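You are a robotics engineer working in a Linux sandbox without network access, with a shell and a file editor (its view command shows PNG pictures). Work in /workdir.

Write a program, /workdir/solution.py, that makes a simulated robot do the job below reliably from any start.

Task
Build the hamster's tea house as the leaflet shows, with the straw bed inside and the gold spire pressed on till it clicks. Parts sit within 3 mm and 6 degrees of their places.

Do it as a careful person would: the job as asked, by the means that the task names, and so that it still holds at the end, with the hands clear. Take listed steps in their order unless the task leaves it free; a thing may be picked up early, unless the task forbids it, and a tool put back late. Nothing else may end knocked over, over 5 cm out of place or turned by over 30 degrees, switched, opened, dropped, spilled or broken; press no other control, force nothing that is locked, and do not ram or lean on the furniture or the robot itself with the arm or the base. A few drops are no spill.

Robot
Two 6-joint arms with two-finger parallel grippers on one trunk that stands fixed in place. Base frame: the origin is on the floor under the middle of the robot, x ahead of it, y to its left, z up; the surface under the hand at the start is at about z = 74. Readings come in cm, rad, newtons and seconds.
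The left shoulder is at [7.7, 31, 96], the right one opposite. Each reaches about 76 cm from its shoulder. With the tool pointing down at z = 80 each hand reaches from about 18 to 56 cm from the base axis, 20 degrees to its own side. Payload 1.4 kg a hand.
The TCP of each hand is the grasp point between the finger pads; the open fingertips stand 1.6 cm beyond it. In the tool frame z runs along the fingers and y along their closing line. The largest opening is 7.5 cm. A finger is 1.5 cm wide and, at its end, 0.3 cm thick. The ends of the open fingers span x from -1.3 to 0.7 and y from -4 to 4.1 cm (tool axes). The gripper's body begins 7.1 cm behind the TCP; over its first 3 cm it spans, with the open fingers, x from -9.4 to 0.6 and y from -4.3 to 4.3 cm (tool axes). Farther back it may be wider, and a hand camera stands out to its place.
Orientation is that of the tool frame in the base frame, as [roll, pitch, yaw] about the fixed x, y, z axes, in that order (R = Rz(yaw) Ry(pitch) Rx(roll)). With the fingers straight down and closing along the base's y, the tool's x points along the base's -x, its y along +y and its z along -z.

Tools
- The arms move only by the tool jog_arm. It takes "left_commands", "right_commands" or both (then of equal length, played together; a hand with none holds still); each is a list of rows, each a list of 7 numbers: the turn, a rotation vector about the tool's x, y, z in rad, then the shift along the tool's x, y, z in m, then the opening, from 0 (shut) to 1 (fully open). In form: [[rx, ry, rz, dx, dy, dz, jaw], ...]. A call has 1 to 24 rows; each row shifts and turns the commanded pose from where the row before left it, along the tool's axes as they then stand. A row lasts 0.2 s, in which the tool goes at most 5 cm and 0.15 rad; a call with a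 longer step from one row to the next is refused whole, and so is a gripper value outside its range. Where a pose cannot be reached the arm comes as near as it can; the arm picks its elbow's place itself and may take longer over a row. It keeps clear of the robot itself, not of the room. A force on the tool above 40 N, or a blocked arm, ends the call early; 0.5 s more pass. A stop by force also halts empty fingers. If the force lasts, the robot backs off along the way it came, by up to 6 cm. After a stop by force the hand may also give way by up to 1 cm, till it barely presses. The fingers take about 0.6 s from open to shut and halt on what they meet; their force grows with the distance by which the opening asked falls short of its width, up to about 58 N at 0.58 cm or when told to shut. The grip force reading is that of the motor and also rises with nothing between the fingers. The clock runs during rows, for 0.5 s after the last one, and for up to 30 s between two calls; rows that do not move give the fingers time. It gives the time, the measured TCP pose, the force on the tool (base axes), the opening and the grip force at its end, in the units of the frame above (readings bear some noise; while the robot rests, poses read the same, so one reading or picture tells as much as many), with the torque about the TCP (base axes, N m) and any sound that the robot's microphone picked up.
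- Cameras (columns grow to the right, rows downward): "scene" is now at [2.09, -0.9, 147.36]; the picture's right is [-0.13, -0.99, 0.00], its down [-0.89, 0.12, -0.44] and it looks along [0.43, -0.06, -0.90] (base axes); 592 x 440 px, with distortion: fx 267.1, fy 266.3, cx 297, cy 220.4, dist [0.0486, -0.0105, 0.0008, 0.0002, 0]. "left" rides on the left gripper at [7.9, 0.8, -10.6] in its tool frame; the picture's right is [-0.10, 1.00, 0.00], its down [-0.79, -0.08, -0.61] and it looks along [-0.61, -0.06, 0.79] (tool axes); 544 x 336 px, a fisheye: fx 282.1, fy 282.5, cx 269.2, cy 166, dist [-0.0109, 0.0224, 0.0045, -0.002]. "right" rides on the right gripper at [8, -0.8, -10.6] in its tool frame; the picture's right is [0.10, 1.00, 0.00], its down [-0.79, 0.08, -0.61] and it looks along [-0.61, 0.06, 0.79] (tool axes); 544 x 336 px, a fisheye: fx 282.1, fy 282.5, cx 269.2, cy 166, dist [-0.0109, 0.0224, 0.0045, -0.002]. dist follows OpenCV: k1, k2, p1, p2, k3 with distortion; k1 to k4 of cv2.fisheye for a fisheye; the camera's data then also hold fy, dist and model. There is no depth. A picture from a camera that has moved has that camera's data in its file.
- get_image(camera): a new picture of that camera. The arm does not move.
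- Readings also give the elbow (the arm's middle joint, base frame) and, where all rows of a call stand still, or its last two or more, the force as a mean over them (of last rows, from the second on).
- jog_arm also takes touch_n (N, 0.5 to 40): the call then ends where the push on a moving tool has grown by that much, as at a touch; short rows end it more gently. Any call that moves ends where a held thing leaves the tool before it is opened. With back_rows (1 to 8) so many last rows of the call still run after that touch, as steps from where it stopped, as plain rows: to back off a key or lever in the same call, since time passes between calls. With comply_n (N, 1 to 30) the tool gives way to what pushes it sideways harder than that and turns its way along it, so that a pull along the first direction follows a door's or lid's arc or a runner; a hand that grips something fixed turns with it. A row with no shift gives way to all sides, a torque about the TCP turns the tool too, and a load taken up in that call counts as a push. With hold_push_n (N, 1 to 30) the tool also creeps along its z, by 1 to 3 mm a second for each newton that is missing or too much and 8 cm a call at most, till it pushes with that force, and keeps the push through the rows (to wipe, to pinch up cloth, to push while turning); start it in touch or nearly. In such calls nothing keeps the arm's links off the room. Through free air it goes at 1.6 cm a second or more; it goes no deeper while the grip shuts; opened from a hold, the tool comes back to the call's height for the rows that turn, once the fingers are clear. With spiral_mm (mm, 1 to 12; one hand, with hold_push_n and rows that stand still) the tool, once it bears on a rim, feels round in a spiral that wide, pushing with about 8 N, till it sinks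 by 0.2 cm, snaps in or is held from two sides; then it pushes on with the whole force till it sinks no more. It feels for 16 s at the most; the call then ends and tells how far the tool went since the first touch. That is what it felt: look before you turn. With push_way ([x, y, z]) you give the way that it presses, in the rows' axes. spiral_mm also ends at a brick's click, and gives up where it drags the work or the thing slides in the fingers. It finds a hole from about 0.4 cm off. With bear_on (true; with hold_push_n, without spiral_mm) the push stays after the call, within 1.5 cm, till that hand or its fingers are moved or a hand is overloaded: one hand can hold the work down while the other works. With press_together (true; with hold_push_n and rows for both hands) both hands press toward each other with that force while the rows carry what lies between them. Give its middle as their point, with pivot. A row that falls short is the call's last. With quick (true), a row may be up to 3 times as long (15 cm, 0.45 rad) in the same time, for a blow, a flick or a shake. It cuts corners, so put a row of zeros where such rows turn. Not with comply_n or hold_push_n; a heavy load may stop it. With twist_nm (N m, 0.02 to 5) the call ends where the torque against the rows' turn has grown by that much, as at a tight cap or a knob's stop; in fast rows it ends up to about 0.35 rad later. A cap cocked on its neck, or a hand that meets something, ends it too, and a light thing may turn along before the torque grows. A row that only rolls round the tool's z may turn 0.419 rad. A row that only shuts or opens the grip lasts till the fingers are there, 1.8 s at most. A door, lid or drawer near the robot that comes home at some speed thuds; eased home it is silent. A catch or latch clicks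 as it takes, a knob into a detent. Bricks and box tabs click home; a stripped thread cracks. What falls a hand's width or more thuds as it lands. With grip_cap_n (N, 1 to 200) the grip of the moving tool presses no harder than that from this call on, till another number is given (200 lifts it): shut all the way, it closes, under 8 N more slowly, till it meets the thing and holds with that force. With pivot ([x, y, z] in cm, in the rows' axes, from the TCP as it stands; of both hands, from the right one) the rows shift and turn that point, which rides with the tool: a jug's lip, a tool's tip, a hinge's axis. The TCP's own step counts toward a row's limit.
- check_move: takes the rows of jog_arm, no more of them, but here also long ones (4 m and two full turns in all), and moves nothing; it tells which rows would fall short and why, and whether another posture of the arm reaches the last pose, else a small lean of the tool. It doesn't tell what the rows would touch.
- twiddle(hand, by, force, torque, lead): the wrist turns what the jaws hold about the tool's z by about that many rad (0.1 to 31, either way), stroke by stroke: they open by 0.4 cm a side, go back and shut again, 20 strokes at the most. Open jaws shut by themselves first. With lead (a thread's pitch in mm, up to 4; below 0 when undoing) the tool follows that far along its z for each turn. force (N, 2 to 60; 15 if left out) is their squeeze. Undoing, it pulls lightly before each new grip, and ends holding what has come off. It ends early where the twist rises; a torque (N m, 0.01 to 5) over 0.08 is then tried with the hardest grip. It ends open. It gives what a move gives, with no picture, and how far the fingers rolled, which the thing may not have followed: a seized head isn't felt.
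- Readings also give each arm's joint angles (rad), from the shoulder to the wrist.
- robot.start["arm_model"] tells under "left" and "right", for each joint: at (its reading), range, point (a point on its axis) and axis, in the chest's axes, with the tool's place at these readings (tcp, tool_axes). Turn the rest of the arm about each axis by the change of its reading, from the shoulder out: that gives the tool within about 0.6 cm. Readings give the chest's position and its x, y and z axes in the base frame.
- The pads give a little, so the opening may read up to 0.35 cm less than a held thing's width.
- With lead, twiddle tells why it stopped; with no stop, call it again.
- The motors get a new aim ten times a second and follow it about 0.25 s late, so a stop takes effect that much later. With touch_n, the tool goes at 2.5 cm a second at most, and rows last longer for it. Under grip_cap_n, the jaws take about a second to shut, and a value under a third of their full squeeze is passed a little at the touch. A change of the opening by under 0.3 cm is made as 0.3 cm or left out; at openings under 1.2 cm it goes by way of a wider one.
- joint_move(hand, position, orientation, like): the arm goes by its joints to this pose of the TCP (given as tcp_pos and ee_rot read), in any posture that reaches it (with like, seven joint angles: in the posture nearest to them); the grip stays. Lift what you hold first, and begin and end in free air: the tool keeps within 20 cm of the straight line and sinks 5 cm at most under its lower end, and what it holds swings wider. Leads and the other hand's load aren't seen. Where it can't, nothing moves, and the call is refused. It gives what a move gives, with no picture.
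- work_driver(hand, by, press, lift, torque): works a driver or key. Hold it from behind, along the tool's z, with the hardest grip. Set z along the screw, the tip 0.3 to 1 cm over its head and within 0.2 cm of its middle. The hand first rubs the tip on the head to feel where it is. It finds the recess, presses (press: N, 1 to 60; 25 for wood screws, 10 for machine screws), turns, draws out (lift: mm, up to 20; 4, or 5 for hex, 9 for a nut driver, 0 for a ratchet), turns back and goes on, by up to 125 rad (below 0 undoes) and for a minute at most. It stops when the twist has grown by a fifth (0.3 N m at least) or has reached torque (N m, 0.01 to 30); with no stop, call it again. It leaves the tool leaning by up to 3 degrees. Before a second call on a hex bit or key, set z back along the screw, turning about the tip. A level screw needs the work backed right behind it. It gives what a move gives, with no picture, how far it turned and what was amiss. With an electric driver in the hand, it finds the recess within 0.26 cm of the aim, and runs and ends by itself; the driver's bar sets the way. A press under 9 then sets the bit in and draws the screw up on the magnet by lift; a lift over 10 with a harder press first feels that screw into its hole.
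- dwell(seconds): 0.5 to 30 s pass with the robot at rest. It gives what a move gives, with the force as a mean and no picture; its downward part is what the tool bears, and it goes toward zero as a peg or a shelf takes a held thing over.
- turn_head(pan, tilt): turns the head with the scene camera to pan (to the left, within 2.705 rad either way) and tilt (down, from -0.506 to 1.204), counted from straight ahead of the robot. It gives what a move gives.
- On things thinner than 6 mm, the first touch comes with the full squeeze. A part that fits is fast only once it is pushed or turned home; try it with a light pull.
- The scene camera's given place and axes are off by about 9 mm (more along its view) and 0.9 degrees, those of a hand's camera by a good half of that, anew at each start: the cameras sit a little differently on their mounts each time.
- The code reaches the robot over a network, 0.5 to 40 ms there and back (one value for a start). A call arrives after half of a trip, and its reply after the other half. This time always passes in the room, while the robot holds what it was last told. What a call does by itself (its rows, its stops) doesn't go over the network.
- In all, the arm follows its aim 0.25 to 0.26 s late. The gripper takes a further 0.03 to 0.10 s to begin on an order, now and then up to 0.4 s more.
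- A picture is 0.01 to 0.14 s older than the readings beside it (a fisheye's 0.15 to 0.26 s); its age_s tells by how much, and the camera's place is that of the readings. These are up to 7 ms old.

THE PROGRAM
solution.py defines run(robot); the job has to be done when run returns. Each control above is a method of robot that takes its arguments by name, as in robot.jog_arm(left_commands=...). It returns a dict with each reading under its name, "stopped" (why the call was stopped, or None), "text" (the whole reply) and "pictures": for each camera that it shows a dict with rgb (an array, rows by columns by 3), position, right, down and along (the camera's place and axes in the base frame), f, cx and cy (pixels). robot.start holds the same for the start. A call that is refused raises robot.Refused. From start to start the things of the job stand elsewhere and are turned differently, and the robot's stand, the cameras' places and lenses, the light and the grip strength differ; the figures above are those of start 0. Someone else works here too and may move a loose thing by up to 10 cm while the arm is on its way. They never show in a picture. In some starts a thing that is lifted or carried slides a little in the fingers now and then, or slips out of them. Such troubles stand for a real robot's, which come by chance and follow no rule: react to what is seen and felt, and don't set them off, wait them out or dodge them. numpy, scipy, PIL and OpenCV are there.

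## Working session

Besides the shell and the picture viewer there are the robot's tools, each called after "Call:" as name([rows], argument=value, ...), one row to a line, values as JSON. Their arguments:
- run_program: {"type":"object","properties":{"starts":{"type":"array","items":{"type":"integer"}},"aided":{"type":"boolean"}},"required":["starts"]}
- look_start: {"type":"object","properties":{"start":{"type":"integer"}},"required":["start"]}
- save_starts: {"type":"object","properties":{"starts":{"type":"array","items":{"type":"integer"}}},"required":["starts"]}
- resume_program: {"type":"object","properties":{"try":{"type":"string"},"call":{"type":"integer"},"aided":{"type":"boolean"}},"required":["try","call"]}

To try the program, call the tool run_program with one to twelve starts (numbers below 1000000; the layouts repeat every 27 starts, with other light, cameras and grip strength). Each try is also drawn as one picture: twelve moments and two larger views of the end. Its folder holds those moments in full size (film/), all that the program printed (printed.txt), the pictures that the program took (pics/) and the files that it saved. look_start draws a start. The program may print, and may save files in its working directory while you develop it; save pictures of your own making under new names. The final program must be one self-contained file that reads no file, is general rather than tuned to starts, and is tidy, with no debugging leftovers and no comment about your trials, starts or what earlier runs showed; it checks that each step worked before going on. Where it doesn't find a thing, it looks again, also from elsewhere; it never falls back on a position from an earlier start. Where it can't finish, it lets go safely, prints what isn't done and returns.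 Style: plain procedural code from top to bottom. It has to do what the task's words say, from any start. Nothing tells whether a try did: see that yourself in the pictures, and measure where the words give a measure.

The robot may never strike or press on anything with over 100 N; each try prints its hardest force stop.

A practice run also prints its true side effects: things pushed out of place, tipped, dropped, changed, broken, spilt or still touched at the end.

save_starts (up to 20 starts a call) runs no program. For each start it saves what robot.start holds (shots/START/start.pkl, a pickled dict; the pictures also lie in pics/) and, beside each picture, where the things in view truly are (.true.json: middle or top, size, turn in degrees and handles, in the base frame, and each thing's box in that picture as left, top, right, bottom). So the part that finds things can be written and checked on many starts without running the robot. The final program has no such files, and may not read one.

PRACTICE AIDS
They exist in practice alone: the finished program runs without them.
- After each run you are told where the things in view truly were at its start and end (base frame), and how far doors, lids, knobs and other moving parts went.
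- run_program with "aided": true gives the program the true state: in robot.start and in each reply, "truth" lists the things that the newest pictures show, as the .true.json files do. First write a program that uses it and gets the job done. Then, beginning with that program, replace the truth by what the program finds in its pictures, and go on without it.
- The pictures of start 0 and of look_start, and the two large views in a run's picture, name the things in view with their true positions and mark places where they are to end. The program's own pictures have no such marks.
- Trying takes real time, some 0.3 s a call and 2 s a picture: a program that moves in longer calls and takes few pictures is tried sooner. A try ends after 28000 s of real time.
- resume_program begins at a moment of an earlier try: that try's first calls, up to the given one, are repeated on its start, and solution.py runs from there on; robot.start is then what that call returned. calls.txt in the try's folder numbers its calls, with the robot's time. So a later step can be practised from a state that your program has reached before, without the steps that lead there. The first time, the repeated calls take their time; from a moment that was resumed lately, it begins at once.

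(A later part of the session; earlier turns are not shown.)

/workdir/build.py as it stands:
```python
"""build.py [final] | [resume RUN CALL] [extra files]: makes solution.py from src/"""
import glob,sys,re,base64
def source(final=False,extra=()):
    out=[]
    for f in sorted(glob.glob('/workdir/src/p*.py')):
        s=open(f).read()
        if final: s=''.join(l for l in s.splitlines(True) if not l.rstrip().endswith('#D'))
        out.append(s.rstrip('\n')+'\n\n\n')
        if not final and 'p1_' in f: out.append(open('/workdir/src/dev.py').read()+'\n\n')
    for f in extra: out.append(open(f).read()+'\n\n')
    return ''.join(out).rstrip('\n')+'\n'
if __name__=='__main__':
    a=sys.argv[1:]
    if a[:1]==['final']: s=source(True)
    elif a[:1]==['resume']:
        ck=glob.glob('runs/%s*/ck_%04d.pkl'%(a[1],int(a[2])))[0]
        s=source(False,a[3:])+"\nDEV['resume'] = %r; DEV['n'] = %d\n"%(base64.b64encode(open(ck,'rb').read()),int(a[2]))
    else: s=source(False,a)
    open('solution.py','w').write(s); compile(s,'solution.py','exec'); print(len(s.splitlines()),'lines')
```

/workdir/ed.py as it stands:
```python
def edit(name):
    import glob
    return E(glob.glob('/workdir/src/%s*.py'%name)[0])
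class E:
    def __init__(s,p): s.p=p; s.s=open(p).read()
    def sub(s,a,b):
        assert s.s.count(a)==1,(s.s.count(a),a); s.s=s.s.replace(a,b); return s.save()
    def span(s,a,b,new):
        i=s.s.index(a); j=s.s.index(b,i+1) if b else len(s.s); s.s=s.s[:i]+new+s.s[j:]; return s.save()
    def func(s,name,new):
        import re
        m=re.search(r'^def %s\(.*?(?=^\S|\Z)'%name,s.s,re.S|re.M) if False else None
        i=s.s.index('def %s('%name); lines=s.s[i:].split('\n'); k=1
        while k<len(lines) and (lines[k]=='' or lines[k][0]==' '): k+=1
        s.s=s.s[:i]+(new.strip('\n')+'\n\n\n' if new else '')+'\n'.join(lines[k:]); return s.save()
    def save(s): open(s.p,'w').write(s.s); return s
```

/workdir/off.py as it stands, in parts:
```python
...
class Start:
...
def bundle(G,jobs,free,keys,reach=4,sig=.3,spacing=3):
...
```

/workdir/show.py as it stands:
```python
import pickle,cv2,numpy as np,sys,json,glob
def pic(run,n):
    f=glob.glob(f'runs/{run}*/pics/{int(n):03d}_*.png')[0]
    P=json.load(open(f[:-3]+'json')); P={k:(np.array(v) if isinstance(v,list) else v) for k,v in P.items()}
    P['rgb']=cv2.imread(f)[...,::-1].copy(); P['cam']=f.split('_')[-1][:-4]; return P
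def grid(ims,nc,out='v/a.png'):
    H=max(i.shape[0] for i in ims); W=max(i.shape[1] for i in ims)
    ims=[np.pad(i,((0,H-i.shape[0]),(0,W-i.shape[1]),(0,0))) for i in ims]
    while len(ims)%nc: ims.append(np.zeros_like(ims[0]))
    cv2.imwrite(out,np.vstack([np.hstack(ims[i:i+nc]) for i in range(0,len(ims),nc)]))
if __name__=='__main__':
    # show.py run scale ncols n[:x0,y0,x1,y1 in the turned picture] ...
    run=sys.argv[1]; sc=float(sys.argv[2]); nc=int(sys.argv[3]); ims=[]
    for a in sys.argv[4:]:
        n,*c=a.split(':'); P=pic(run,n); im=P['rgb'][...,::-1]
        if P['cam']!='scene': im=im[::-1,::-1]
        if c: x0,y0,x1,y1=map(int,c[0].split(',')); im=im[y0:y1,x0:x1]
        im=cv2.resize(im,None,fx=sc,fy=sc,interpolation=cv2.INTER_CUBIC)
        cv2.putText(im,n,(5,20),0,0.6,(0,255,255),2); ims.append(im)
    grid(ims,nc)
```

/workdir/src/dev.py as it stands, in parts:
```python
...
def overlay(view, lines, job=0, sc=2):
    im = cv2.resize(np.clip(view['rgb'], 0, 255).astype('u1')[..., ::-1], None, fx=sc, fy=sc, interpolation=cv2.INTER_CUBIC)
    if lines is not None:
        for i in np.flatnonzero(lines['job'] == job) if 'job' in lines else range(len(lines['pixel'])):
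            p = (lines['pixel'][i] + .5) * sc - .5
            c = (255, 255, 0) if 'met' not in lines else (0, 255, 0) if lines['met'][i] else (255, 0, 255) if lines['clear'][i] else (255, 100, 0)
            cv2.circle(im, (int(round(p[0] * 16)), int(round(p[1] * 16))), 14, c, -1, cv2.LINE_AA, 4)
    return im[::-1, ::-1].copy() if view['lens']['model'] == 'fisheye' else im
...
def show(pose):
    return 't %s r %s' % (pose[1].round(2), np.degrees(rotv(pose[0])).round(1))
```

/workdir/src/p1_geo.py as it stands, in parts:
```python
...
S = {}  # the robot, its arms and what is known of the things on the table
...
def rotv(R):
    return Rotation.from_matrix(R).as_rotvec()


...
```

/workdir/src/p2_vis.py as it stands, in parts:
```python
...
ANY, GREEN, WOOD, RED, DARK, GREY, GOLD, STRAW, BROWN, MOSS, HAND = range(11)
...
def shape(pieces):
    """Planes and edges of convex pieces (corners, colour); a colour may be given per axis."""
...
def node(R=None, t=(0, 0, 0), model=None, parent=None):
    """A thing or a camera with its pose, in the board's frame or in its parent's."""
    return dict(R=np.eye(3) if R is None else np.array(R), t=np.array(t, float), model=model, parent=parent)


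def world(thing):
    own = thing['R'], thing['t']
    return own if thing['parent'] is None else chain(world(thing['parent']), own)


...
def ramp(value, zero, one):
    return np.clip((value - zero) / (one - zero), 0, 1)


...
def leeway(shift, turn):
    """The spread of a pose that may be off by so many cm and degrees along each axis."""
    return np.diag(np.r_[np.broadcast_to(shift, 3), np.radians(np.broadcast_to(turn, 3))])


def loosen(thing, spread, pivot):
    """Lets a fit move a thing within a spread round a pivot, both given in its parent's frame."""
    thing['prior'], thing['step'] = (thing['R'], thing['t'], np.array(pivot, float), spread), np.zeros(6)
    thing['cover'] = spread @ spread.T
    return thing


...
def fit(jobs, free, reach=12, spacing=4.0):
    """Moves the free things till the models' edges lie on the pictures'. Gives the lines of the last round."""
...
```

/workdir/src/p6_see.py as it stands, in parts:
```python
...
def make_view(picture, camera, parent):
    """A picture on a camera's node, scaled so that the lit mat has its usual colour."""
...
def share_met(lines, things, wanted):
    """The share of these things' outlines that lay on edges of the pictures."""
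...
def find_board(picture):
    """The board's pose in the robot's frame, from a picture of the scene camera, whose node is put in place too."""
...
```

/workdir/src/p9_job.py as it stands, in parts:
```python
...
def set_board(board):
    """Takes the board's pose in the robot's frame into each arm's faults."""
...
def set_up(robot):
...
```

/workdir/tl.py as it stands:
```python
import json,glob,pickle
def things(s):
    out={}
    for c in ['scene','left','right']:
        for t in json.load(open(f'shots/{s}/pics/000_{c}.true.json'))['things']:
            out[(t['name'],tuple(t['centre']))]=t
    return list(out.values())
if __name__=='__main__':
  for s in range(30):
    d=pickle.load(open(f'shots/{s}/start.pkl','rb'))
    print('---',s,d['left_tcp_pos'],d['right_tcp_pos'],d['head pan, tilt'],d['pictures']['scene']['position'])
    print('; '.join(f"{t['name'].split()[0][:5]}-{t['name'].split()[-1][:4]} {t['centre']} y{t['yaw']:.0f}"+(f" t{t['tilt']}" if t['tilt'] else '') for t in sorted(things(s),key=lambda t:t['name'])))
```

```bash
cd /workdir; cat > /tmp/e.py <<'E'
import sys; sys.path.insert(0,'/workdir')
from ed import edit
e=edit('p2')
e.sub("MOSS, HAND = range(11)","MOSS, WHITE, HAND = range(12)")
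e.sub("    maps[HAND] =","    maps[WHITE] = ramp(blue, -0.22, -0.12) * ramp(light, 100, 140)\n    maps[HAND] =")
E
python3 /tmp/e.py; cat > b4.py <<'E'
from off import *
G=dict(w=21,h=27,d=12.5)
def make(g): return [(np.array([[x+k,y,z] for y in(-g['w'],g['w']) for x,z in((0,0),(g['d'],g['h'])) for k in(0,.3)]),WHITE)]
jobs=[];free=[]
for s in range(0,27):
    r=Start(s); set_up(r); b=find_board(r.start['pictures']['scene']); set_board(b); cam=node(*world(S['scene'])); v=make_view(r.start['pictures']['scene'],'scene',cam)
    v['maps']={k:v['maps'][k].copy() for k in(WHITE,RED,WOOD,GREEN,HAND,BROWN)}
    L=dict(node(t=(19.5,0,-1.7),model=shape(make(G))),make=make); th=[L]+S['things'][:1]+S['parts']['posts']
    lines=fit([(v,th,[L])],[loosen(L,leeway((3,5,.01),(.1,.1,8)),L['t'])],40,3)
    print(s,show(world(L)),round(share_met(lines,th,[L]),2)); jobs.append((v,th,[L])); free.append(L)
for i in range(4): L=bundle(G,jobs,free,list(G),8 if i<2 else 4,sig=2)
for f in free: print(f['t'][:2].round(1),np.degrees(rotv(f['R'])[2]).round(0),end='; ')
grid([overlay(jobs[j][0],L,j)[0:450,250:850] for j in (0,1,2,6,13,19)],3)
E
python3 b4.py
```

```text
0 t [21.03  7.33 -1.7 ] r [-0.   0.   4.1] 0.58
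1 t [19.53  4.22 -1.7 ] r [-0.   0.  -1.4] 0.78
2 t [21.06 -8.11 -1.7 ] r [-0.   0.   6.6] 0.68
3 t [21.84 -0.9  -1.7 ] r [  0.   0. -12.] 0.43
4 t [20.26  4.84 -1.7 ] r [-0.   0.   2.1] 0.66
5 t [21.26  7.25 -1.7 ] r [ 0.   0.  -3.3] 0.58
6 t [20.67  3.51 -1.7 ] r [0.  0.  8.4] 0.46
7 t [19.26  0.3  -1.7 ] r [ 0.   0.  -3.1] 0.74
8 t [21.6   0.14 -1.7 ] r [0.  0.  1.7] 0.56
9 t [20.02 11.06 -1.7 ] r [-0.   0.  -1.4] 0.62
10 t [21.32 -6.73 -1.7 ] r [ 0.   0.  -1.9] 0.59
11 t [20.08  4.02 -1.7 ] r [0.  0.  0.6] 0.55
12 t [20.59 -9.7  -1.7 ] r [0.  0.  4.3] 0.58
13 t [19.32  1.91 -1.7 ] r [0.  0.  1.7] 0.58
14 t [22.36  3.38 -1.7 ] r [ 0.   0.  -7.5] 0.69
15 t [21.13 -0.75 -1.7 ] r [-0.  -0.   3.4] 0.49
16 t [20.98 -8.62 -1.7 ] r [-0.   0.  -3.1] 0.64
17 t [21.87  3.47 -1.7 ] r [-0.   0.  -4.7] 0.65
18 t [19.36 -4.98 -1.7 ] r [ 0.   0.  -0.2] 0.4
19 t [20.49 -3.6  -1.7 ] r [-0.   0.  -0.3] 0.72
20 t [21.32  3.33 -1.7 ] r [-0.   0.  -5.7] 0.63
21 t [19.59 10.88 -1.7 ] r [-0.   0.   1.9] 0.69
22 t [21.72 -2.52 -1.7 ] r [0. 0. 7.] 0.42
23 t [18.18 -2.55 -1.7 ] r [-0.   0.   2.8] 0.63
24 t [21.16 11.17 -1.7 ] r [  0.    0.  -10.4] 0.65
25 t [ 18.65 -12.29  -1.7 ] r [0.  0.  1.8] 0.64
26 t [19.21 -1.21 -1.7 ] r [-0.   0.   2.1] 0.86
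met 0.876 rms 0.231 w=21.20(0.05) h=26.11(0.16) d=14.92(0.26)
met 0.877 rms 0.234 w=21.21(0.05) h=26.05(0.17) d=15.04(0.27)
met 0.877 rms 0.228 w=21.22(0.02) h=26.01(0.09) d=15.09(0.14)
met 0.878 rms 0.228 w=21.22(0.02) h=26.01(0.09) d=15.09(0.14)
[21.   7.3] 4.0; [18.6  4.4] -2.0; [20.8 -8. ] 5.0; [21.9 -0.8] -12.0; [19.9  4.4] 4.0; [20.6  7.1] -2.0; [20.6  3.4] 9.0; [18.4  0.5] -3.0; [21.5  0.1] 1.0; [20.  11.1] -2.0; [20.4 -6.7] -3.0; [20.   3.8] 2.0; [20.1 -9.8] 3.0; [18.9  2.3] -0.0; [22.3  3.6] -7.0; [21.2 -0.9] 4.0; [20.9 -8.5] -4.0; [21.9  3.6] -5.0; [19.3 -5. ] 0.0; [20.3 -3.5] -1.0; [21.3  3.3] -6.0; [19.4 10.9] 3.0; [21.6 -2.5] 6.0; [18.1 -2.5] 3.0; [21.2 11.3] -10.0; [ 17.6 -12.5] 2.0; [19.  -1.3] 3.0; 
```

View /workdir/v/a.png

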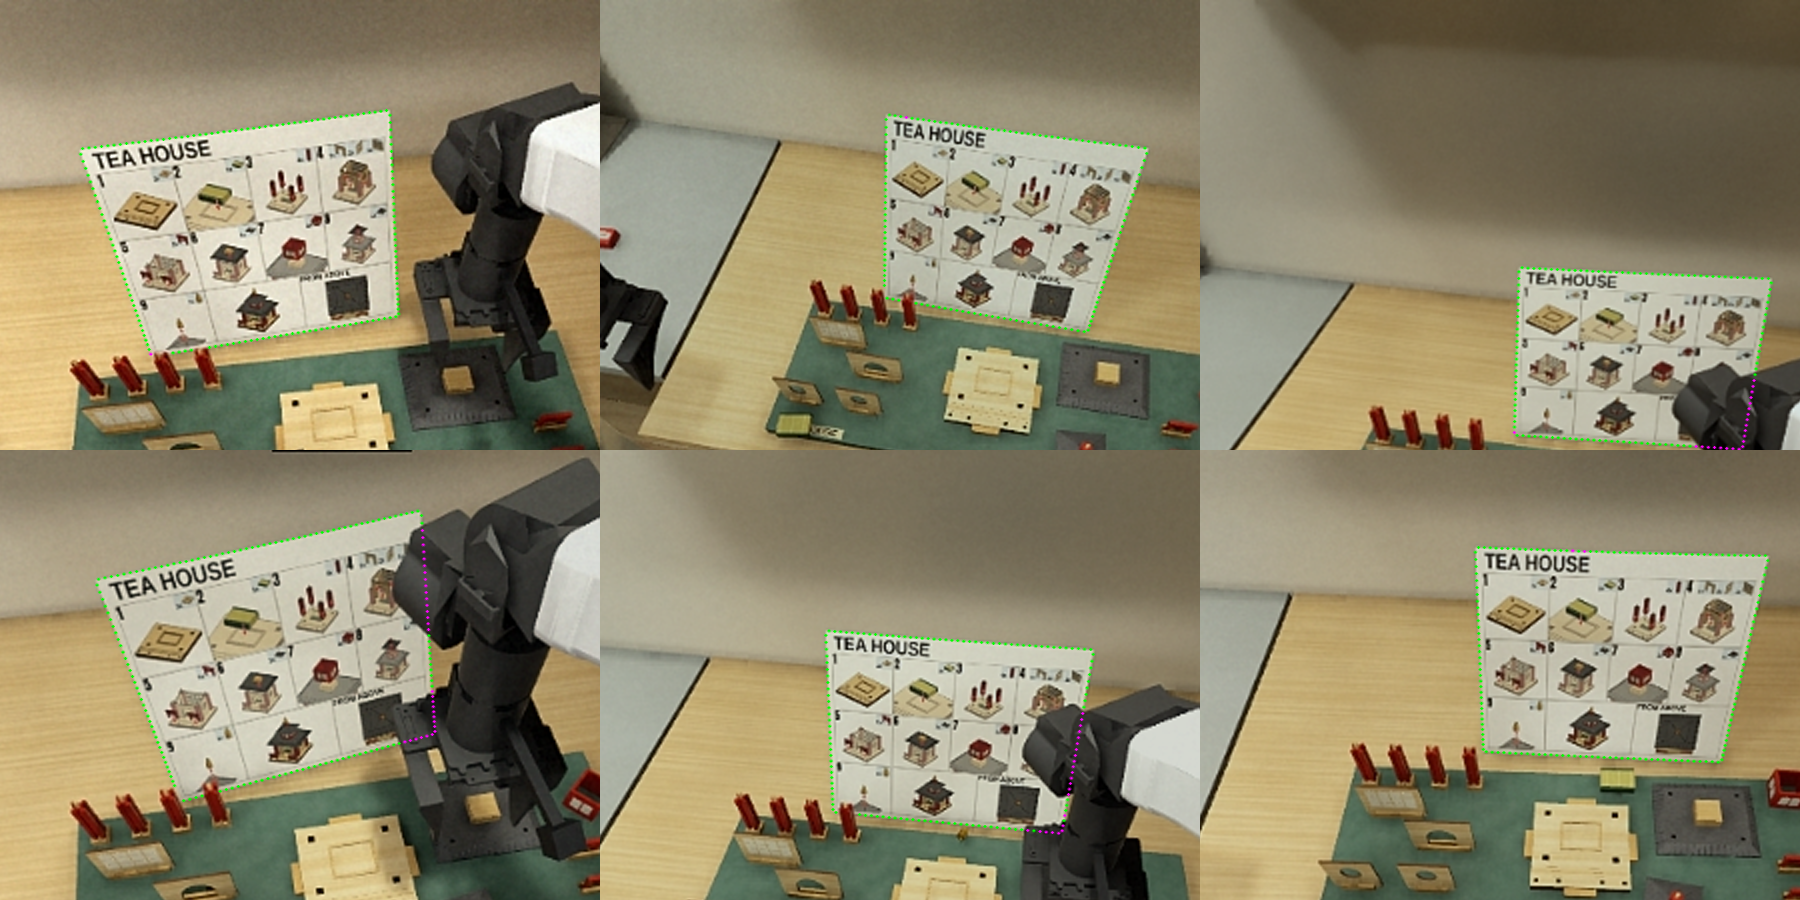

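```bash
cd /workdir && ls && ls src && wc -l src/*.py && cat build.py && cat src/p1*.py
```

```text
T.pkl
V.pkl
an10.py
an11.py
an12.py
an13.py
an14.py
an4.py
an5.py
an6.py
an7.py
an8.py
an9.py
b1.py
b2.py
b3.py
b4.py
build.py
e1.py
e2.py
e3.py
e4.py
e5.py
e6.py
ed.py
exlib.py
fake.py
head.py
kin.py
kin2.py
lab.py
last.py
lay.py
lg.sh
log.pkl
log.txt
mod.py
mont.py
mot.py
off.py
ov.py
par.py
pics
plot.py
reach.py
rect.py
runs
shots
show.py
solution.py
src
src_old1
start0
t1.py
t10.py
t11.py
t12.py
t13.py
t2.py
t3.py
t4.py
t5.py
t6.py
t7.py
t8.py
t9.py
tl.py
top.py
tri.py
v
vis.py
x1.py
x2.py
x3.py
x4.py
dev.py
p1_geo.py
p2_vis.py
p3_kit.py
p4_arm.py
p5_plan.py
p6_see.py
p7_pick.py
p8_place.py
p9_job.py
   67 src/dev.py
  100 src/p1_geo.py
  335 src/p2_vis.py
  151 src/p3_kit.py
  241 src/p4_arm.py
  314 src/p5_plan.py
  242 src/p6_see.py
   83 src/p7_pick.py
   92 src/p8_place.py
   86 src/p9_job.py
 1711 total
"""build.py [final] | [resume RUN CALL] [extra files]: makes solution.py from src/"""
import glob,sys,re,base64
def source(final=False,extra=()):
    out=[]
    for f in sorted(glob.glob('/workdir/src/p*.py')):
        s=open(f).read()
        if final: s=''.join(l for l in s.splitlines(True) if not l.rstrip().endswith('#D'))
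        out.append(s.rstrip('\n')+'\n\n\n')
        if not final and 'p1_' in f: out.append(open('/workdir/src/dev.py').read()+'\n\n')
    for f in extra: out.append(open(f).read()+'\n\n')
    return ''.join(out).rstrip('\n')+'\n'
if __name__=='__main__':
    a=sys.argv[1:]
    if a[:1]==['final']: s=source(True)
    elif a[:1]==['resume']:
        ck=glob.glob('runs/%s*/ck_%04d.pkl'%(a[1],int(a[2])))[0]
        s=source(False,a[3:])+"\nDEV['resume'] = %r; DEV['n'] = %d\n"%(base64.b64encode(open(ck,'rb').read()),int(a[2]))
    else: s=source(False,a)
    open('solution.py','w').write(s); compile(s,'solution.py','exec'); print(len(s.splitlines()),'lines')
"""Builds the hamster's tea house.

Lengths are in cm. The board's frame has its origin on the mat under the middle of the house's floor, x away from
the robot and z up. Cameras and parts are located by fitting the edges of the kit's solids to the pictures.
"""
import cv2
import numpy as np
from scipy.ndimage import gaussian_filter1d
from scipy.spatial import ConvexHull
from scipy.spatial.distance import cdist
from scipy.spatial.transform import Rotation

X, Y, Z = np.eye(3)
DOWN = np.diag([-1.0, 1, -1])
S = {}  # the robot, its arms and what is known of the things on the table


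# ---------------------------------------------------------------- turns and the arms' geometry

def rotm(turn):
    angle = np.linalg.norm(turn) + 1e-12
    x, y, z = np.asarray(turn) / angle
    cross = np.array([[0, -z, y], [z, 0, -x], [-y, x, 0]])
    return np.eye(3) + np.sin(angle) * cross + (1 - np.cos(angle)) * cross @ cross


def rotv(R):
    return Rotation.from_matrix(R).as_rotvec()


def rx(a):
    return np.array([[1, 0, 0], [0, np.cos(a), -np.sin(a)], [0, np.sin(a), np.cos(a)]])


def ry(a):
    return np.array([[np.cos(a), 0, np.sin(a)], [0, 1, 0], [-np.sin(a), 0, np.cos(a)]])


def rz(a):
    return np.array([[np.cos(a), -np.sin(a), 0], [np.sin(a), np.cos(a), 0], [0, 0, 1]])


def unit(vector):
    return vector / (np.linalg.norm(vector) + 1e-12)


def degrees_between(a, b):
    return np.degrees(np.arccos(np.clip(unit(a) @ unit(b), -1, 1)))


def chain(outer, inner):
    """The pose (R, t) that is `inner` in the frame of `outer`."""
    return outer[0] @ inner[0], inner[1] @ outer[0].T + outer[1]


def undo(pose):
    return pose[0].T, -pose[0].T @ pose[1]


def lifted(pose, height):
    return pose[0], pose[1] + height * Z


UPPER, FORE, CRANK, WRIST, TIP = 26.4, np.hypot(24.5, 6), np.arctan2(6, 24.5), 7.4, np.array([4.4, 0, 16.63])
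Q_LOW = np.array([-2.5, -1.5, 0.45, -1.53, -1.5, -2.05])
Q_HIGH = np.array([2.5, 2.05, 3.0, 1.53, 1.5, 2.05])


def links(q):
    """Shoulder, elbow, the two wrist joints and the TCP from the arm's foot, with the wrist's and the tool's axes."""
    pan = rz(q[0])
    shoulder = 2 * pan[:, 0]
    elbow = shoulder + UPPER * pan @ ry(q[1])[:, 2]
    pitch_joint = elbow + FORE * pan @ ry(q[1] + q[2] - CRANK)[:, 2]
    wrist = pan @ ry(q[1] + q[2] + q[3] - np.pi)
    yaw_joint = pitch_joint - WRIST * wrist[:, 2]
    R = wrist @ rx(q[4]) @ rz(q[5]) @ DOWN
    return shoulder, elbow, pitch_joint, yaw_joint, yaw_joint + R @ TIP, wrist, R


def forward(q):
    *_, t, _, R = links(q)
    return R, t


def inverse(R, t):
    """Joint angles for a tool pose, or for many, and how much farther the arm could stretch."""
    x, y, z = (t - R @ TIP).T
    pan, turn = np.arctan2(y, x), (R @ DOWN).T
    ahead, aside = np.cos(pan) * turn[:, 0] + np.sin(pan) * turn[:, 1], np.cos(pan) * turn[:, 1] - np.sin(pan) * turn[:, 0]
    pitch = np.arctan2(ahead[2], turn[2, 2])
    out, up = np.hypot(x, y) - 2 + WRIST * np.sin(pitch), z + WRIST * np.cos(pitch)
    span = np.hypot(out, up)
    elbow = np.arccos(np.clip((span ** 2 - UPPER ** 2 - FORE ** 2) / (2 * UPPER * FORE), -1, 1))
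    lean = np.arctan2(out, up) - np.arctan2(FORE * np.sin(elbow), UPPER + FORE * np.cos(elbow))
    q = [pan, lean, elbow + CRANK, pitch + np.pi - lean - elbow - CRANK,
         -np.arcsin(np.clip(aside[2], -1, 1)), np.arctan2(aside[0], aside[1])]
    return np.array(q).T, UPPER + FORE - span
```

```bash
cd /workdir && cat src/p2*.py
```

```text
# ---------------------------------------------------------------- solids and rays

ANY, GREEN, WOOD, RED, DARK, GREY, GOLD, STRAW, BROWN, MOSS, WHITE, HAND = range(12)


def box(x0, x1, y0, y1, z0, z1):
    return np.array([[x, y, z] for x in (x0, x1) for y in (y0, y1) for z in (z0, z1)], float)


def stack(*levels, at=(0, 0)):
    """Corners of a solid with rectangular sections (half x, half y, z)."""
    return np.array([[at[0] + i * a, at[1] + j * b, z] for a, b, z in levels for i in (-1, 1) for j in (-1, 1)], float)


def lathe(*levels, at=(0, 0), n=16):
    """Corners of a solid with round sections (radius, z)."""
    turn = (np.arange(n) + 0.5) * 2 * np.pi / n
    return np.array([[at[0] + r * np.cos(a), at[1] + r * np.sin(a), z] for r, z in levels for a in turn])


def shape(pieces):
    """Planes and edges of convex pieces (corners, colour); a colour may be given per axis."""
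    planes, colours, edges, sides, first = [], [], [], [], 0
    for corners, colour in pieces:
        hull = ConvexHull(corners)
        eq = hull.equations
        face = np.argmax(np.abs(eq[:, None] - eq[None]).max(2) < 1e-4, axis=1)
        own = eq[np.unique(face)]
        planes.append(own)
        colours.append(np.broadcast_to(colour, 3)[np.abs(own[:, :3]).argmax(1)])
        for i, near in enumerate(hull.neighbors):
            for k, j in enumerate(near):
                if face[i] < face[j]:
                    edges.append(np.delete(hull.simplices[i], k) + first)
                    sides.append([eq[i, :3], eq[j, :3]])
        first += len(corners)
    return dict(points=np.vstack([corners for corners, _ in pieces]), edges=np.array(edges), sides=np.array(sides),
                planes=planes, colours=colours, faces=np.vstack(planes), first=np.cumsum([0] + [len(p) for p in planes[:-1]]),
                lo=np.array([c.min(0) for c, _ in pieces]), hi=np.array([c.max(0) for c, _ in pieces]))


def outside(model, points):
    """How far at least each point lies outside a model."""
    beyond = points @ model['faces'][:, :3].T + model['faces'][:, 3]
    return np.maximum.reduceat(beyond, model['first'], axis=1).min(1)


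def skin(model, spacing):
    """Points spread over a model's edges and faces."""
    points = [np.linspace(a, b, int(np.linalg.norm(b - a) / spacing) + 2) for a, b in model['points'][model['edges']]]
    for lo, hi, planes in zip(model['lo'], model['hi'], model['planes']):
        grid = np.meshgrid(*[np.linspace(a, b, int((b - a) / spacing) + 2) for a, b in zip(lo, hi)])
        grid = np.stack(grid, -1).reshape(-1, 3)
        depth = (grid @ planes[:, :3].T + planes[:, 3]).max(1)
        points.append(grid[(depth < 1e-6) & (depth > -0.7 * spacing)])
    points = np.vstack(points)
    return points[np.unique(np.round(points / (0.6 * spacing)), axis=0, return_index=True)[1]]


def node(R=None, t=(0, 0, 0), model=None, parent=None):
    """A thing or a camera with its pose, in the board's frame or in its parent's."""
    return dict(R=np.eye(3) if R is None else np.array(R), t=np.array(t, float), model=model, parent=parent)


def world(thing):
    own = thing['R'], thing['t']
    return own if thing['parent'] is None else chain(world(thing['parent']), own)


def attach(thing, parent):
    """Makes a thing ride on another, or on none, without moving it."""
    thing['R'], thing['t'] = world(thing) if parent is None else chain(undo(world(parent)), world(thing))
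    thing['parent'] = parent


def slab(eye, rays, lo, hi):
    """Which rays pass through which boxes."""
    with np.errstate(divide='ignore', invalid='ignore'):
        a, b = (lo - eye)[None] / rays[:, None], (hi - eye)[None] / rays[:, None]
    return np.maximum(np.minimum(a, b).max(2), 0) <= np.maximum(a, b).min(2)


def cast(things, eye, rays):
    """Distance, colour, normal and thing's number of what each ray meets first."""
    far, colour = np.full(len(rays), 1e3), np.zeros(len(rays), int)
    normal, which = np.zeros((len(rays), 3)), np.full(len(rays), -1)
    for number, thing in enumerate(things):
        R, t = world(thing)
        m, e, d = thing['model'], (eye - t) @ R, rays @ R
        near = np.flatnonzero(slab(e, d, m['lo'].min(0)[None], m['hi'].max(0)[None])[:, 0])
        through = slab(e, d[near], m['lo'], m['hi'])
        for k in np.flatnonzero(through.any(0)):
            i, planes = near[through[:, k]], m['planes'][k]
            slope = d[i] @ planes[:, :3].T + 1e-12
            reach = -(planes[:, :3] @ e + planes[:, 3]) / slope
            enter = np.where(slope < 0, reach, -1e9)
            face, dist = enter.argmax(1), enter.max(1)
            hit = (dist > 0) & (dist <= np.where(slope > 0, reach, 1e9).min(1)) & (dist < far[i])
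            i, face = i[hit], face[hit]
            far[i], colour[i], which[i] = dist[hit], m['colours'][k][face], number
            normal[i] = planes[face, :3] @ R.T
    return far, colour, normal, which


# ---------------------------------------------------------------- cameras and colours

def bend(lens, angle):
    """Picture radius, in focal lengths, of a ray at this angle from the camera's axis."""
    k = lens['dist']
    if lens['model'] == 'fisheye':
        return angle * (1 + k[0] * angle ** 2 + k[1] * angle ** 4 + k[2] * angle ** 6 + k[3] * angle ** 8)
    r = np.tan(np.minimum(angle, 1.1))
    return r * (1 + k[0] * r ** 2 + k[1] * r ** 4)


def project(view, points):
    R, t = world(view)
    local, lens = (points - t) @ R, view['lens']
    r = np.hypot(local[..., 0], local[..., 1]) + 1e-9
    scale = bend(lens, np.minimum(np.arctan2(r, local[..., 2]), 1.5)) / r
    return local[..., :2] * scale[..., None] * [lens['f'], lens['fy']] + [lens['cx'], lens['cy']]


def rays_of(view, pixels):
    lens = view['lens']
    flat = (np.asarray(pixels, float) - [lens['cx'], lens['cy']]) / [lens['f'], lens['fy']]
    r = np.hypot(flat[..., 0], flat[..., 1]) + 1e-9
    table = np.linspace(0, 1.5 if lens['model'] == 'fisheye' else 1.1, 600)
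    angle = np.interp(r, bend(lens, table), table)
    local = np.concatenate([flat * (np.sin(angle) / r)[..., None], np.cos(angle)[..., None]], -1)
    return local @ world(view)[0].T


def inside(view, pixels, margin=3):
    rows, columns = view['rgb'].shape[:2]
    return ((pixels >= margin) & (pixels <= [columns - 1 - margin, rows - 1 - margin])).all(-1)


def lookup(image, pixels):
    pixels = pixels.astype(np.float32)
    return cv2.remap(image, pixels[..., 0], pixels[..., 1], cv2.INTER_LINEAR, borderMode=cv2.BORDER_REPLICATE)


def ramp(value, zero, one):
    return np.clip((value - zero) / (one - zero), 0, 1)


def colour_maps(rgb):
    """How well each pixel fits each of the kit's colours, from 0 to 1."""
    r, g, b = np.moveaxis(cv2.GaussianBlur(rgb, (0, 0), 0.7), 2, 0)
    warm, blue, light = np.log((r + 8) / (g + 8)), np.log((b + 8) / (g + 8)), np.maximum(r, g)
    maps = np.zeros((HAND + 1,) + r.shape, np.float32)
    maps[GREEN] = ramp(warm, -0.07, -0.18) * ramp(blue, -0.62, -0.45)
    maps[WOOD] = ramp(warm, -0.06, 0.03) * ramp(warm, 0.62, 0.42) * ramp(blue, -0.12, -0.25) * ramp(light, 35, 75)
    maps[RED] = ramp(warm, 0.5, 0.9)
    maps[DARK] = ramp(light, 100, 45) * (1 - maps[GREEN])
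    maps[GREY] = ramp(np.abs(warm - 0.04), 0.25, 0.13) * ramp(np.abs(blue), 0.35, 0.2) * ramp(light, 190, 150)
    maps[GOLD] = ramp(blue, -0.6, -0.95) * ramp(warm, 0.1, 0.2) * ramp(warm, 0.8, 0.6)
    maps[STRAW] = ramp(blue, -0.45, -0.65) * ramp(warm, 0.16, 0.08) * ramp(warm, -0.25, -0.12)
    maps[BROWN] = ramp(warm, 0.3, 0.5) * ramp(warm, 1.2, 0.9)
    maps[MOSS] = ramp(warm, -0.15, -0.35) * ramp(blue, -0.35, -0.55)
    maps[WHITE] = ramp(blue, -0.22, -0.12) * ramp(light, 100, 140)
    maps[HAND] = ramp(light, 105, 70) * ramp(warm, -0.25, -0.1) * ramp(warm, 0.7, 0.5)
    return maps


# ---------------------------------------------------------------- fitting edges

def outline(view, things, wanted, spacing=4.0):
    """Points on the visible edges of the wanted things, with their normals in the picture and the colours beside them."""
    eye, parts = world(view)[1], []
    for number, thing in enumerate(things):
        if not any(thing is w for w in wanted):
            continue
        R, t = world(thing)
        m = thing['model']
        a, b = (m['points'][m['edges'][:, k]] @ R.T + t for k in (0, 1))
        facing = np.einsum('ekc,ec->ek', m['sides'] @ R.T, eye - a) > 0
        sharp = (m['sides'][:, 0] * m['sides'][:, 1]).sum(1) < 0.88
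        seen = np.flatnonzero(facing.any(1) & (sharp | ~facing.all(1)))
        curve = project(view, a[seen, None] + (b - a)[seen, None] * np.linspace(0, 1, 5)[:, None])
        length = np.linalg.norm(np.diff(curve, axis=1), axis=2).sum(1)
        count = np.where(length > 1.5, np.clip(np.round(length / spacing), 1, 60), 0).astype(int)
        edge = np.repeat(seen, count)
        share = (np.arange(count.sum()) - np.repeat(np.cumsum(count) - count, count) + 0.5) / np.repeat(count, count)
        parts.append((a[edge] + (b - a)[edge] * share[:, None], (b - a)[edge], np.full(len(edge), number), edge, share))
    point, along, number, edge, share = (np.concatenate(column) for column in zip(*parts))
    pixel = project(view, point)
    tangent = project(view, point + along * 1e-3) - pixel
    tangent /= np.linalg.norm(tangent, axis=1)[:, None] + 1e-12
    lines = dict(point=point, number=number, edge=edge, share=share, pixel=pixel, normal=tangent[:, ::-1] * [1, -1])
    lines = {key: value[inside(view, pixel, 4)] for key, value in lines.items()}
    steps = np.array([-0.4, 0.4, -1.8, 1.8, -4.5, 4.5])
    probes = lines['pixel'][:, None] + lines['normal'][:, None] * steps[:, None]
    far, colour, normal, which = cast(things, eye, rays_of(view, probes.reshape(-1, 2)))
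    far, colour, which = (v.reshape(-1, 6) for v in (far, colour, which))
    normal = normal.reshape(-1, 6, 3)
    depth = np.linalg.norm(lines['point'] - eye, axis=1)[:, None]
    own = (which[:, :2] == lines['number'][:, None]) & (np.abs(far[:, :2] - depth) < 0.25 + 0.01 * depth)
    differ = ((colour[:, 0] != colour[:, 1]) | ((normal[:, 0] * normal[:, 1]).sum(1) < 0.88)
              | (np.abs(far[:, 0] - far[:, 1]) > 0.5))
    keep = own.any(1) & (far[:, :2] > depth - 0.6).all(1) & differ & (colour[:, :2] == colour[:, 2:4]).all(1)
    keep &= (colour != HAND).all(1) | (own & (colour[:, :2] == HAND)).any(1)
    lines['colour'] = colour[:, :2]
    return {key: value[keep] for key, value in lines.items()}


def edge_scores(view, lines, reach):
    """For each line, how much each half-pixel step along it looks like its edge, and the edge's finer place there."""
    steps = np.arange(-2 * reach - 4, 2 * reach + 5) / 2
    normal = lines['normal'][:, None]
    pixels = lines['pixel'][:, None] + normal * steps[:, None]
    profile = sum(lookup(view['rgb'], pixels + normal[..., ::-1] * [k, -k]) for k in (-1, 0, 1)) / 3
    profile = gaussian_filter1d(profile, 1.0, axis=1)
    slope = np.linalg.norm(profile[:, 2:] - profile[:, :-2], axis=2)
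    before, here, after = slope[:, 2:-4], slope[:, 3:-3], slope[:, 4:-2]
    finer = steps[4:-4] + 0.25 * np.clip((before - after) / np.minimum(before - 2 * here + after, -1e-6), -1, 1)
    strength = ramp(here / (profile[:, 4:-4].max(2) + 25), 0.03, 0.16) * (here >= before) * (here > after)
    change = np.zeros_like(here)
    for colour in range(1, HAND + 1):
        for side, sign in ((0, 1), (1, -1)):
            i = np.flatnonzero(lines['colour'][:, side] == colour)
            if len(i):
                fits = lookup(view['maps'][colour], pixels[i])
                change[i] += sign * (fits[:, :-8] - fits[:, 8:])
    change[(lines['colour'] != ANY).all(1)] *= 0.65
    change[lines['colour'][:, 0] == lines['colour'][:, 1]] = 0.15
    return strength * np.clip(change, 0, 1) * inside(view, pixels[:, 4:-4], 2), finer


def leeway(shift, turn):
    """The spread of a pose that may be off by so many cm and degrees along each axis."""
    return np.diag(np.r_[np.broadcast_to(shift, 3), np.radians(np.broadcast_to(turn, 3))])


def loosen(thing, spread, pivot):
    """Lets a fit move a thing within a spread round a pivot, both given in its parent's frame."""
    thing['prior'], thing['step'] = (thing['R'], thing['t'], np.array(pivot, float), spread), np.zeros(6)
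    thing['cover'] = spread @ spread.T
    return thing


def set_step(thing, step):
    R, t, pivot, spread = thing['prior']
    move = spread @ step
    turn = rotm(move[3:])
    thing['step'], thing['R'], thing['t'] = step, turn @ R, pivot + turn @ (t - pivot) + move[:3]


def carries(carrier, thing):
    return thing is not None and (thing is carrier or carries(carrier, thing['parent']))


def line_slopes(view, things, lines, free):
    """How far each line's edge moves in the picture for a step of each free thing."""
    pull = np.stack([((project(view, lines['point'] + 1e-3 * axis) - lines['pixel']) * lines['normal']).sum(1)
                     for axis in np.eye(3)], 1) * 1e3
    blocks = []
    for mover in free:
        R, t = world(mover['parent'] or node())
        _, _, pivot, spread = mover['prior']
        sign = np.array([carries(mover, thing) for thing in things], float)[lines['number']] - carries(mover, view)
        lever = lines['point'] - t - R @ (pivot + spread[:3] @ mover['step'])
        blocks.append(sign[:, None] * np.hstack([pull @ R, np.cross(lever, pull) @ R]) @ spread)
    return np.hstack(blocks)


def gather(jobs, free, reach, spacing):
    """Edge evidence of all jobs (view, things in it, things to use)."""
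    found = []
    for job, (view, things, wanted) in enumerate(jobs):
        lines = outline(view, things, wanted, spacing)
        if len(lines['point']):
            lines['score'], lines['finer'] = edge_scores(view, lines, reach)
            lines['slopes'] = line_slopes(view, things, lines, free)
            lines['job'] = np.full(len(lines['point']), job)
            found.append(lines)
    return {key: np.concatenate([lines[key] for lines in found]) for key in found[0]} if found else None


def search(lines, start, reach):
    """The step that brings most lines onto edges, by narrowing random trials."""
    dice = np.random.default_rng(0)
    pick = dice.permutation(np.flatnonzero(lines['colour'][:, 0] != lines['colour'][:, 1]))[:500]
    if len(pick) < 6:
        return np.zeros_like(start)
    slopes, rows = lines['slopes'][pick], np.arange(len(pick))
    size = len(start)
    mean = np.zeros(size)
    cover = np.linalg.inv(np.eye(size) + slopes.T @ slopes / len(pick) / (0.45 * reach) ** 2)
    for blur in np.geomspace(max(reach / 5, 1.5), 1.0, 6):
        smooth = np.pad(gaussian_filter1d(lines['score'][pick], 2 * blur, axis=1, mode='constant'), ((0, 0), (1, 1)))
        smooth = np.minimum(smooth * 5 * blur, 1)
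        trials = mean + dice.standard_normal((900, size)) @ np.linalg.cholesky(cover + 1e-9 * np.eye(size)).T
        at = np.clip(np.round(2 * (trials @ slopes.T + reach)) + 1, 0, smooth.shape[1] - 1).astype(int)
        merit = smooth[rows, at].mean(1) - 0.004 * ((trials + start) ** 2).sum(1)
        best = trials[np.argsort(-merit)[:45]]
        mean, cover = best.mean(0), 1.2 * np.cov(best.T) + 0.03 * cover
    return mean


def settle(lines, start, step, widths):
    """Weighted least squares onto the nearest good edge of each line."""
    slopes, rows = lines['slopes'], np.arange(len(lines['slopes']))
    for width in widths:
        miss = lines['finer'] - (slopes @ step)[:, None]
        weight = lines['score'] / (1 + (miss / width) ** 2) ** 2
        best = weight.argmax(1)
        weight = weight[rows, best] / max(width, 0.8) ** 2
        firm = slopes.T @ (slopes * weight[:, None]) + np.eye(len(start))
        step = np.linalg.solve(firm, slopes.T @ (weight * lines['finer'][rows, best]) - start)
    lines['miss'] = lines['finer'][rows, best] - slopes @ step
    lines['weight'] = weight
    lines['met'] = (lines['score'][rows, best] > 0.2) & (np.abs(lines['miss']) < 1.2)
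    lines['clear'] = lines['colour'][:, 0] != lines['colour'][:, 1]
    return step, firm


def fit(jobs, free, reach=12, spacing=4.0):
    """Moves the free things till the models' edges lie on the pictures'. Gives the lines of the last round."""
    lines = None
    for span in [r for r in (reach, reach // 2) if r > 5] + [4, 3]:
        lines = gather(jobs, free, span, spacing if span < 5 else 1.5 * spacing)
        if lines is None:
            break
        start = np.concatenate([thing['step'] for thing in free])
        step = search(lines, start, span) if span > 5 else np.zeros_like(start)
        step, firm = settle(lines, start, step, (2.5, 2, 1.5, 1.5) if span > 3 else (1.2, 1.0, 0.8, 0.8))
        cover = np.linalg.inv(firm)
        for k, thing in enumerate(free):
            set_step(thing, (start + step)[6 * k:6 * k + 6])
            thing['cover'] = thing['prior'][3] @ cover[6 * k:6 * k + 6, 6 * k:6 * k + 6] @ thing['prior'][3].T
    return lines
```

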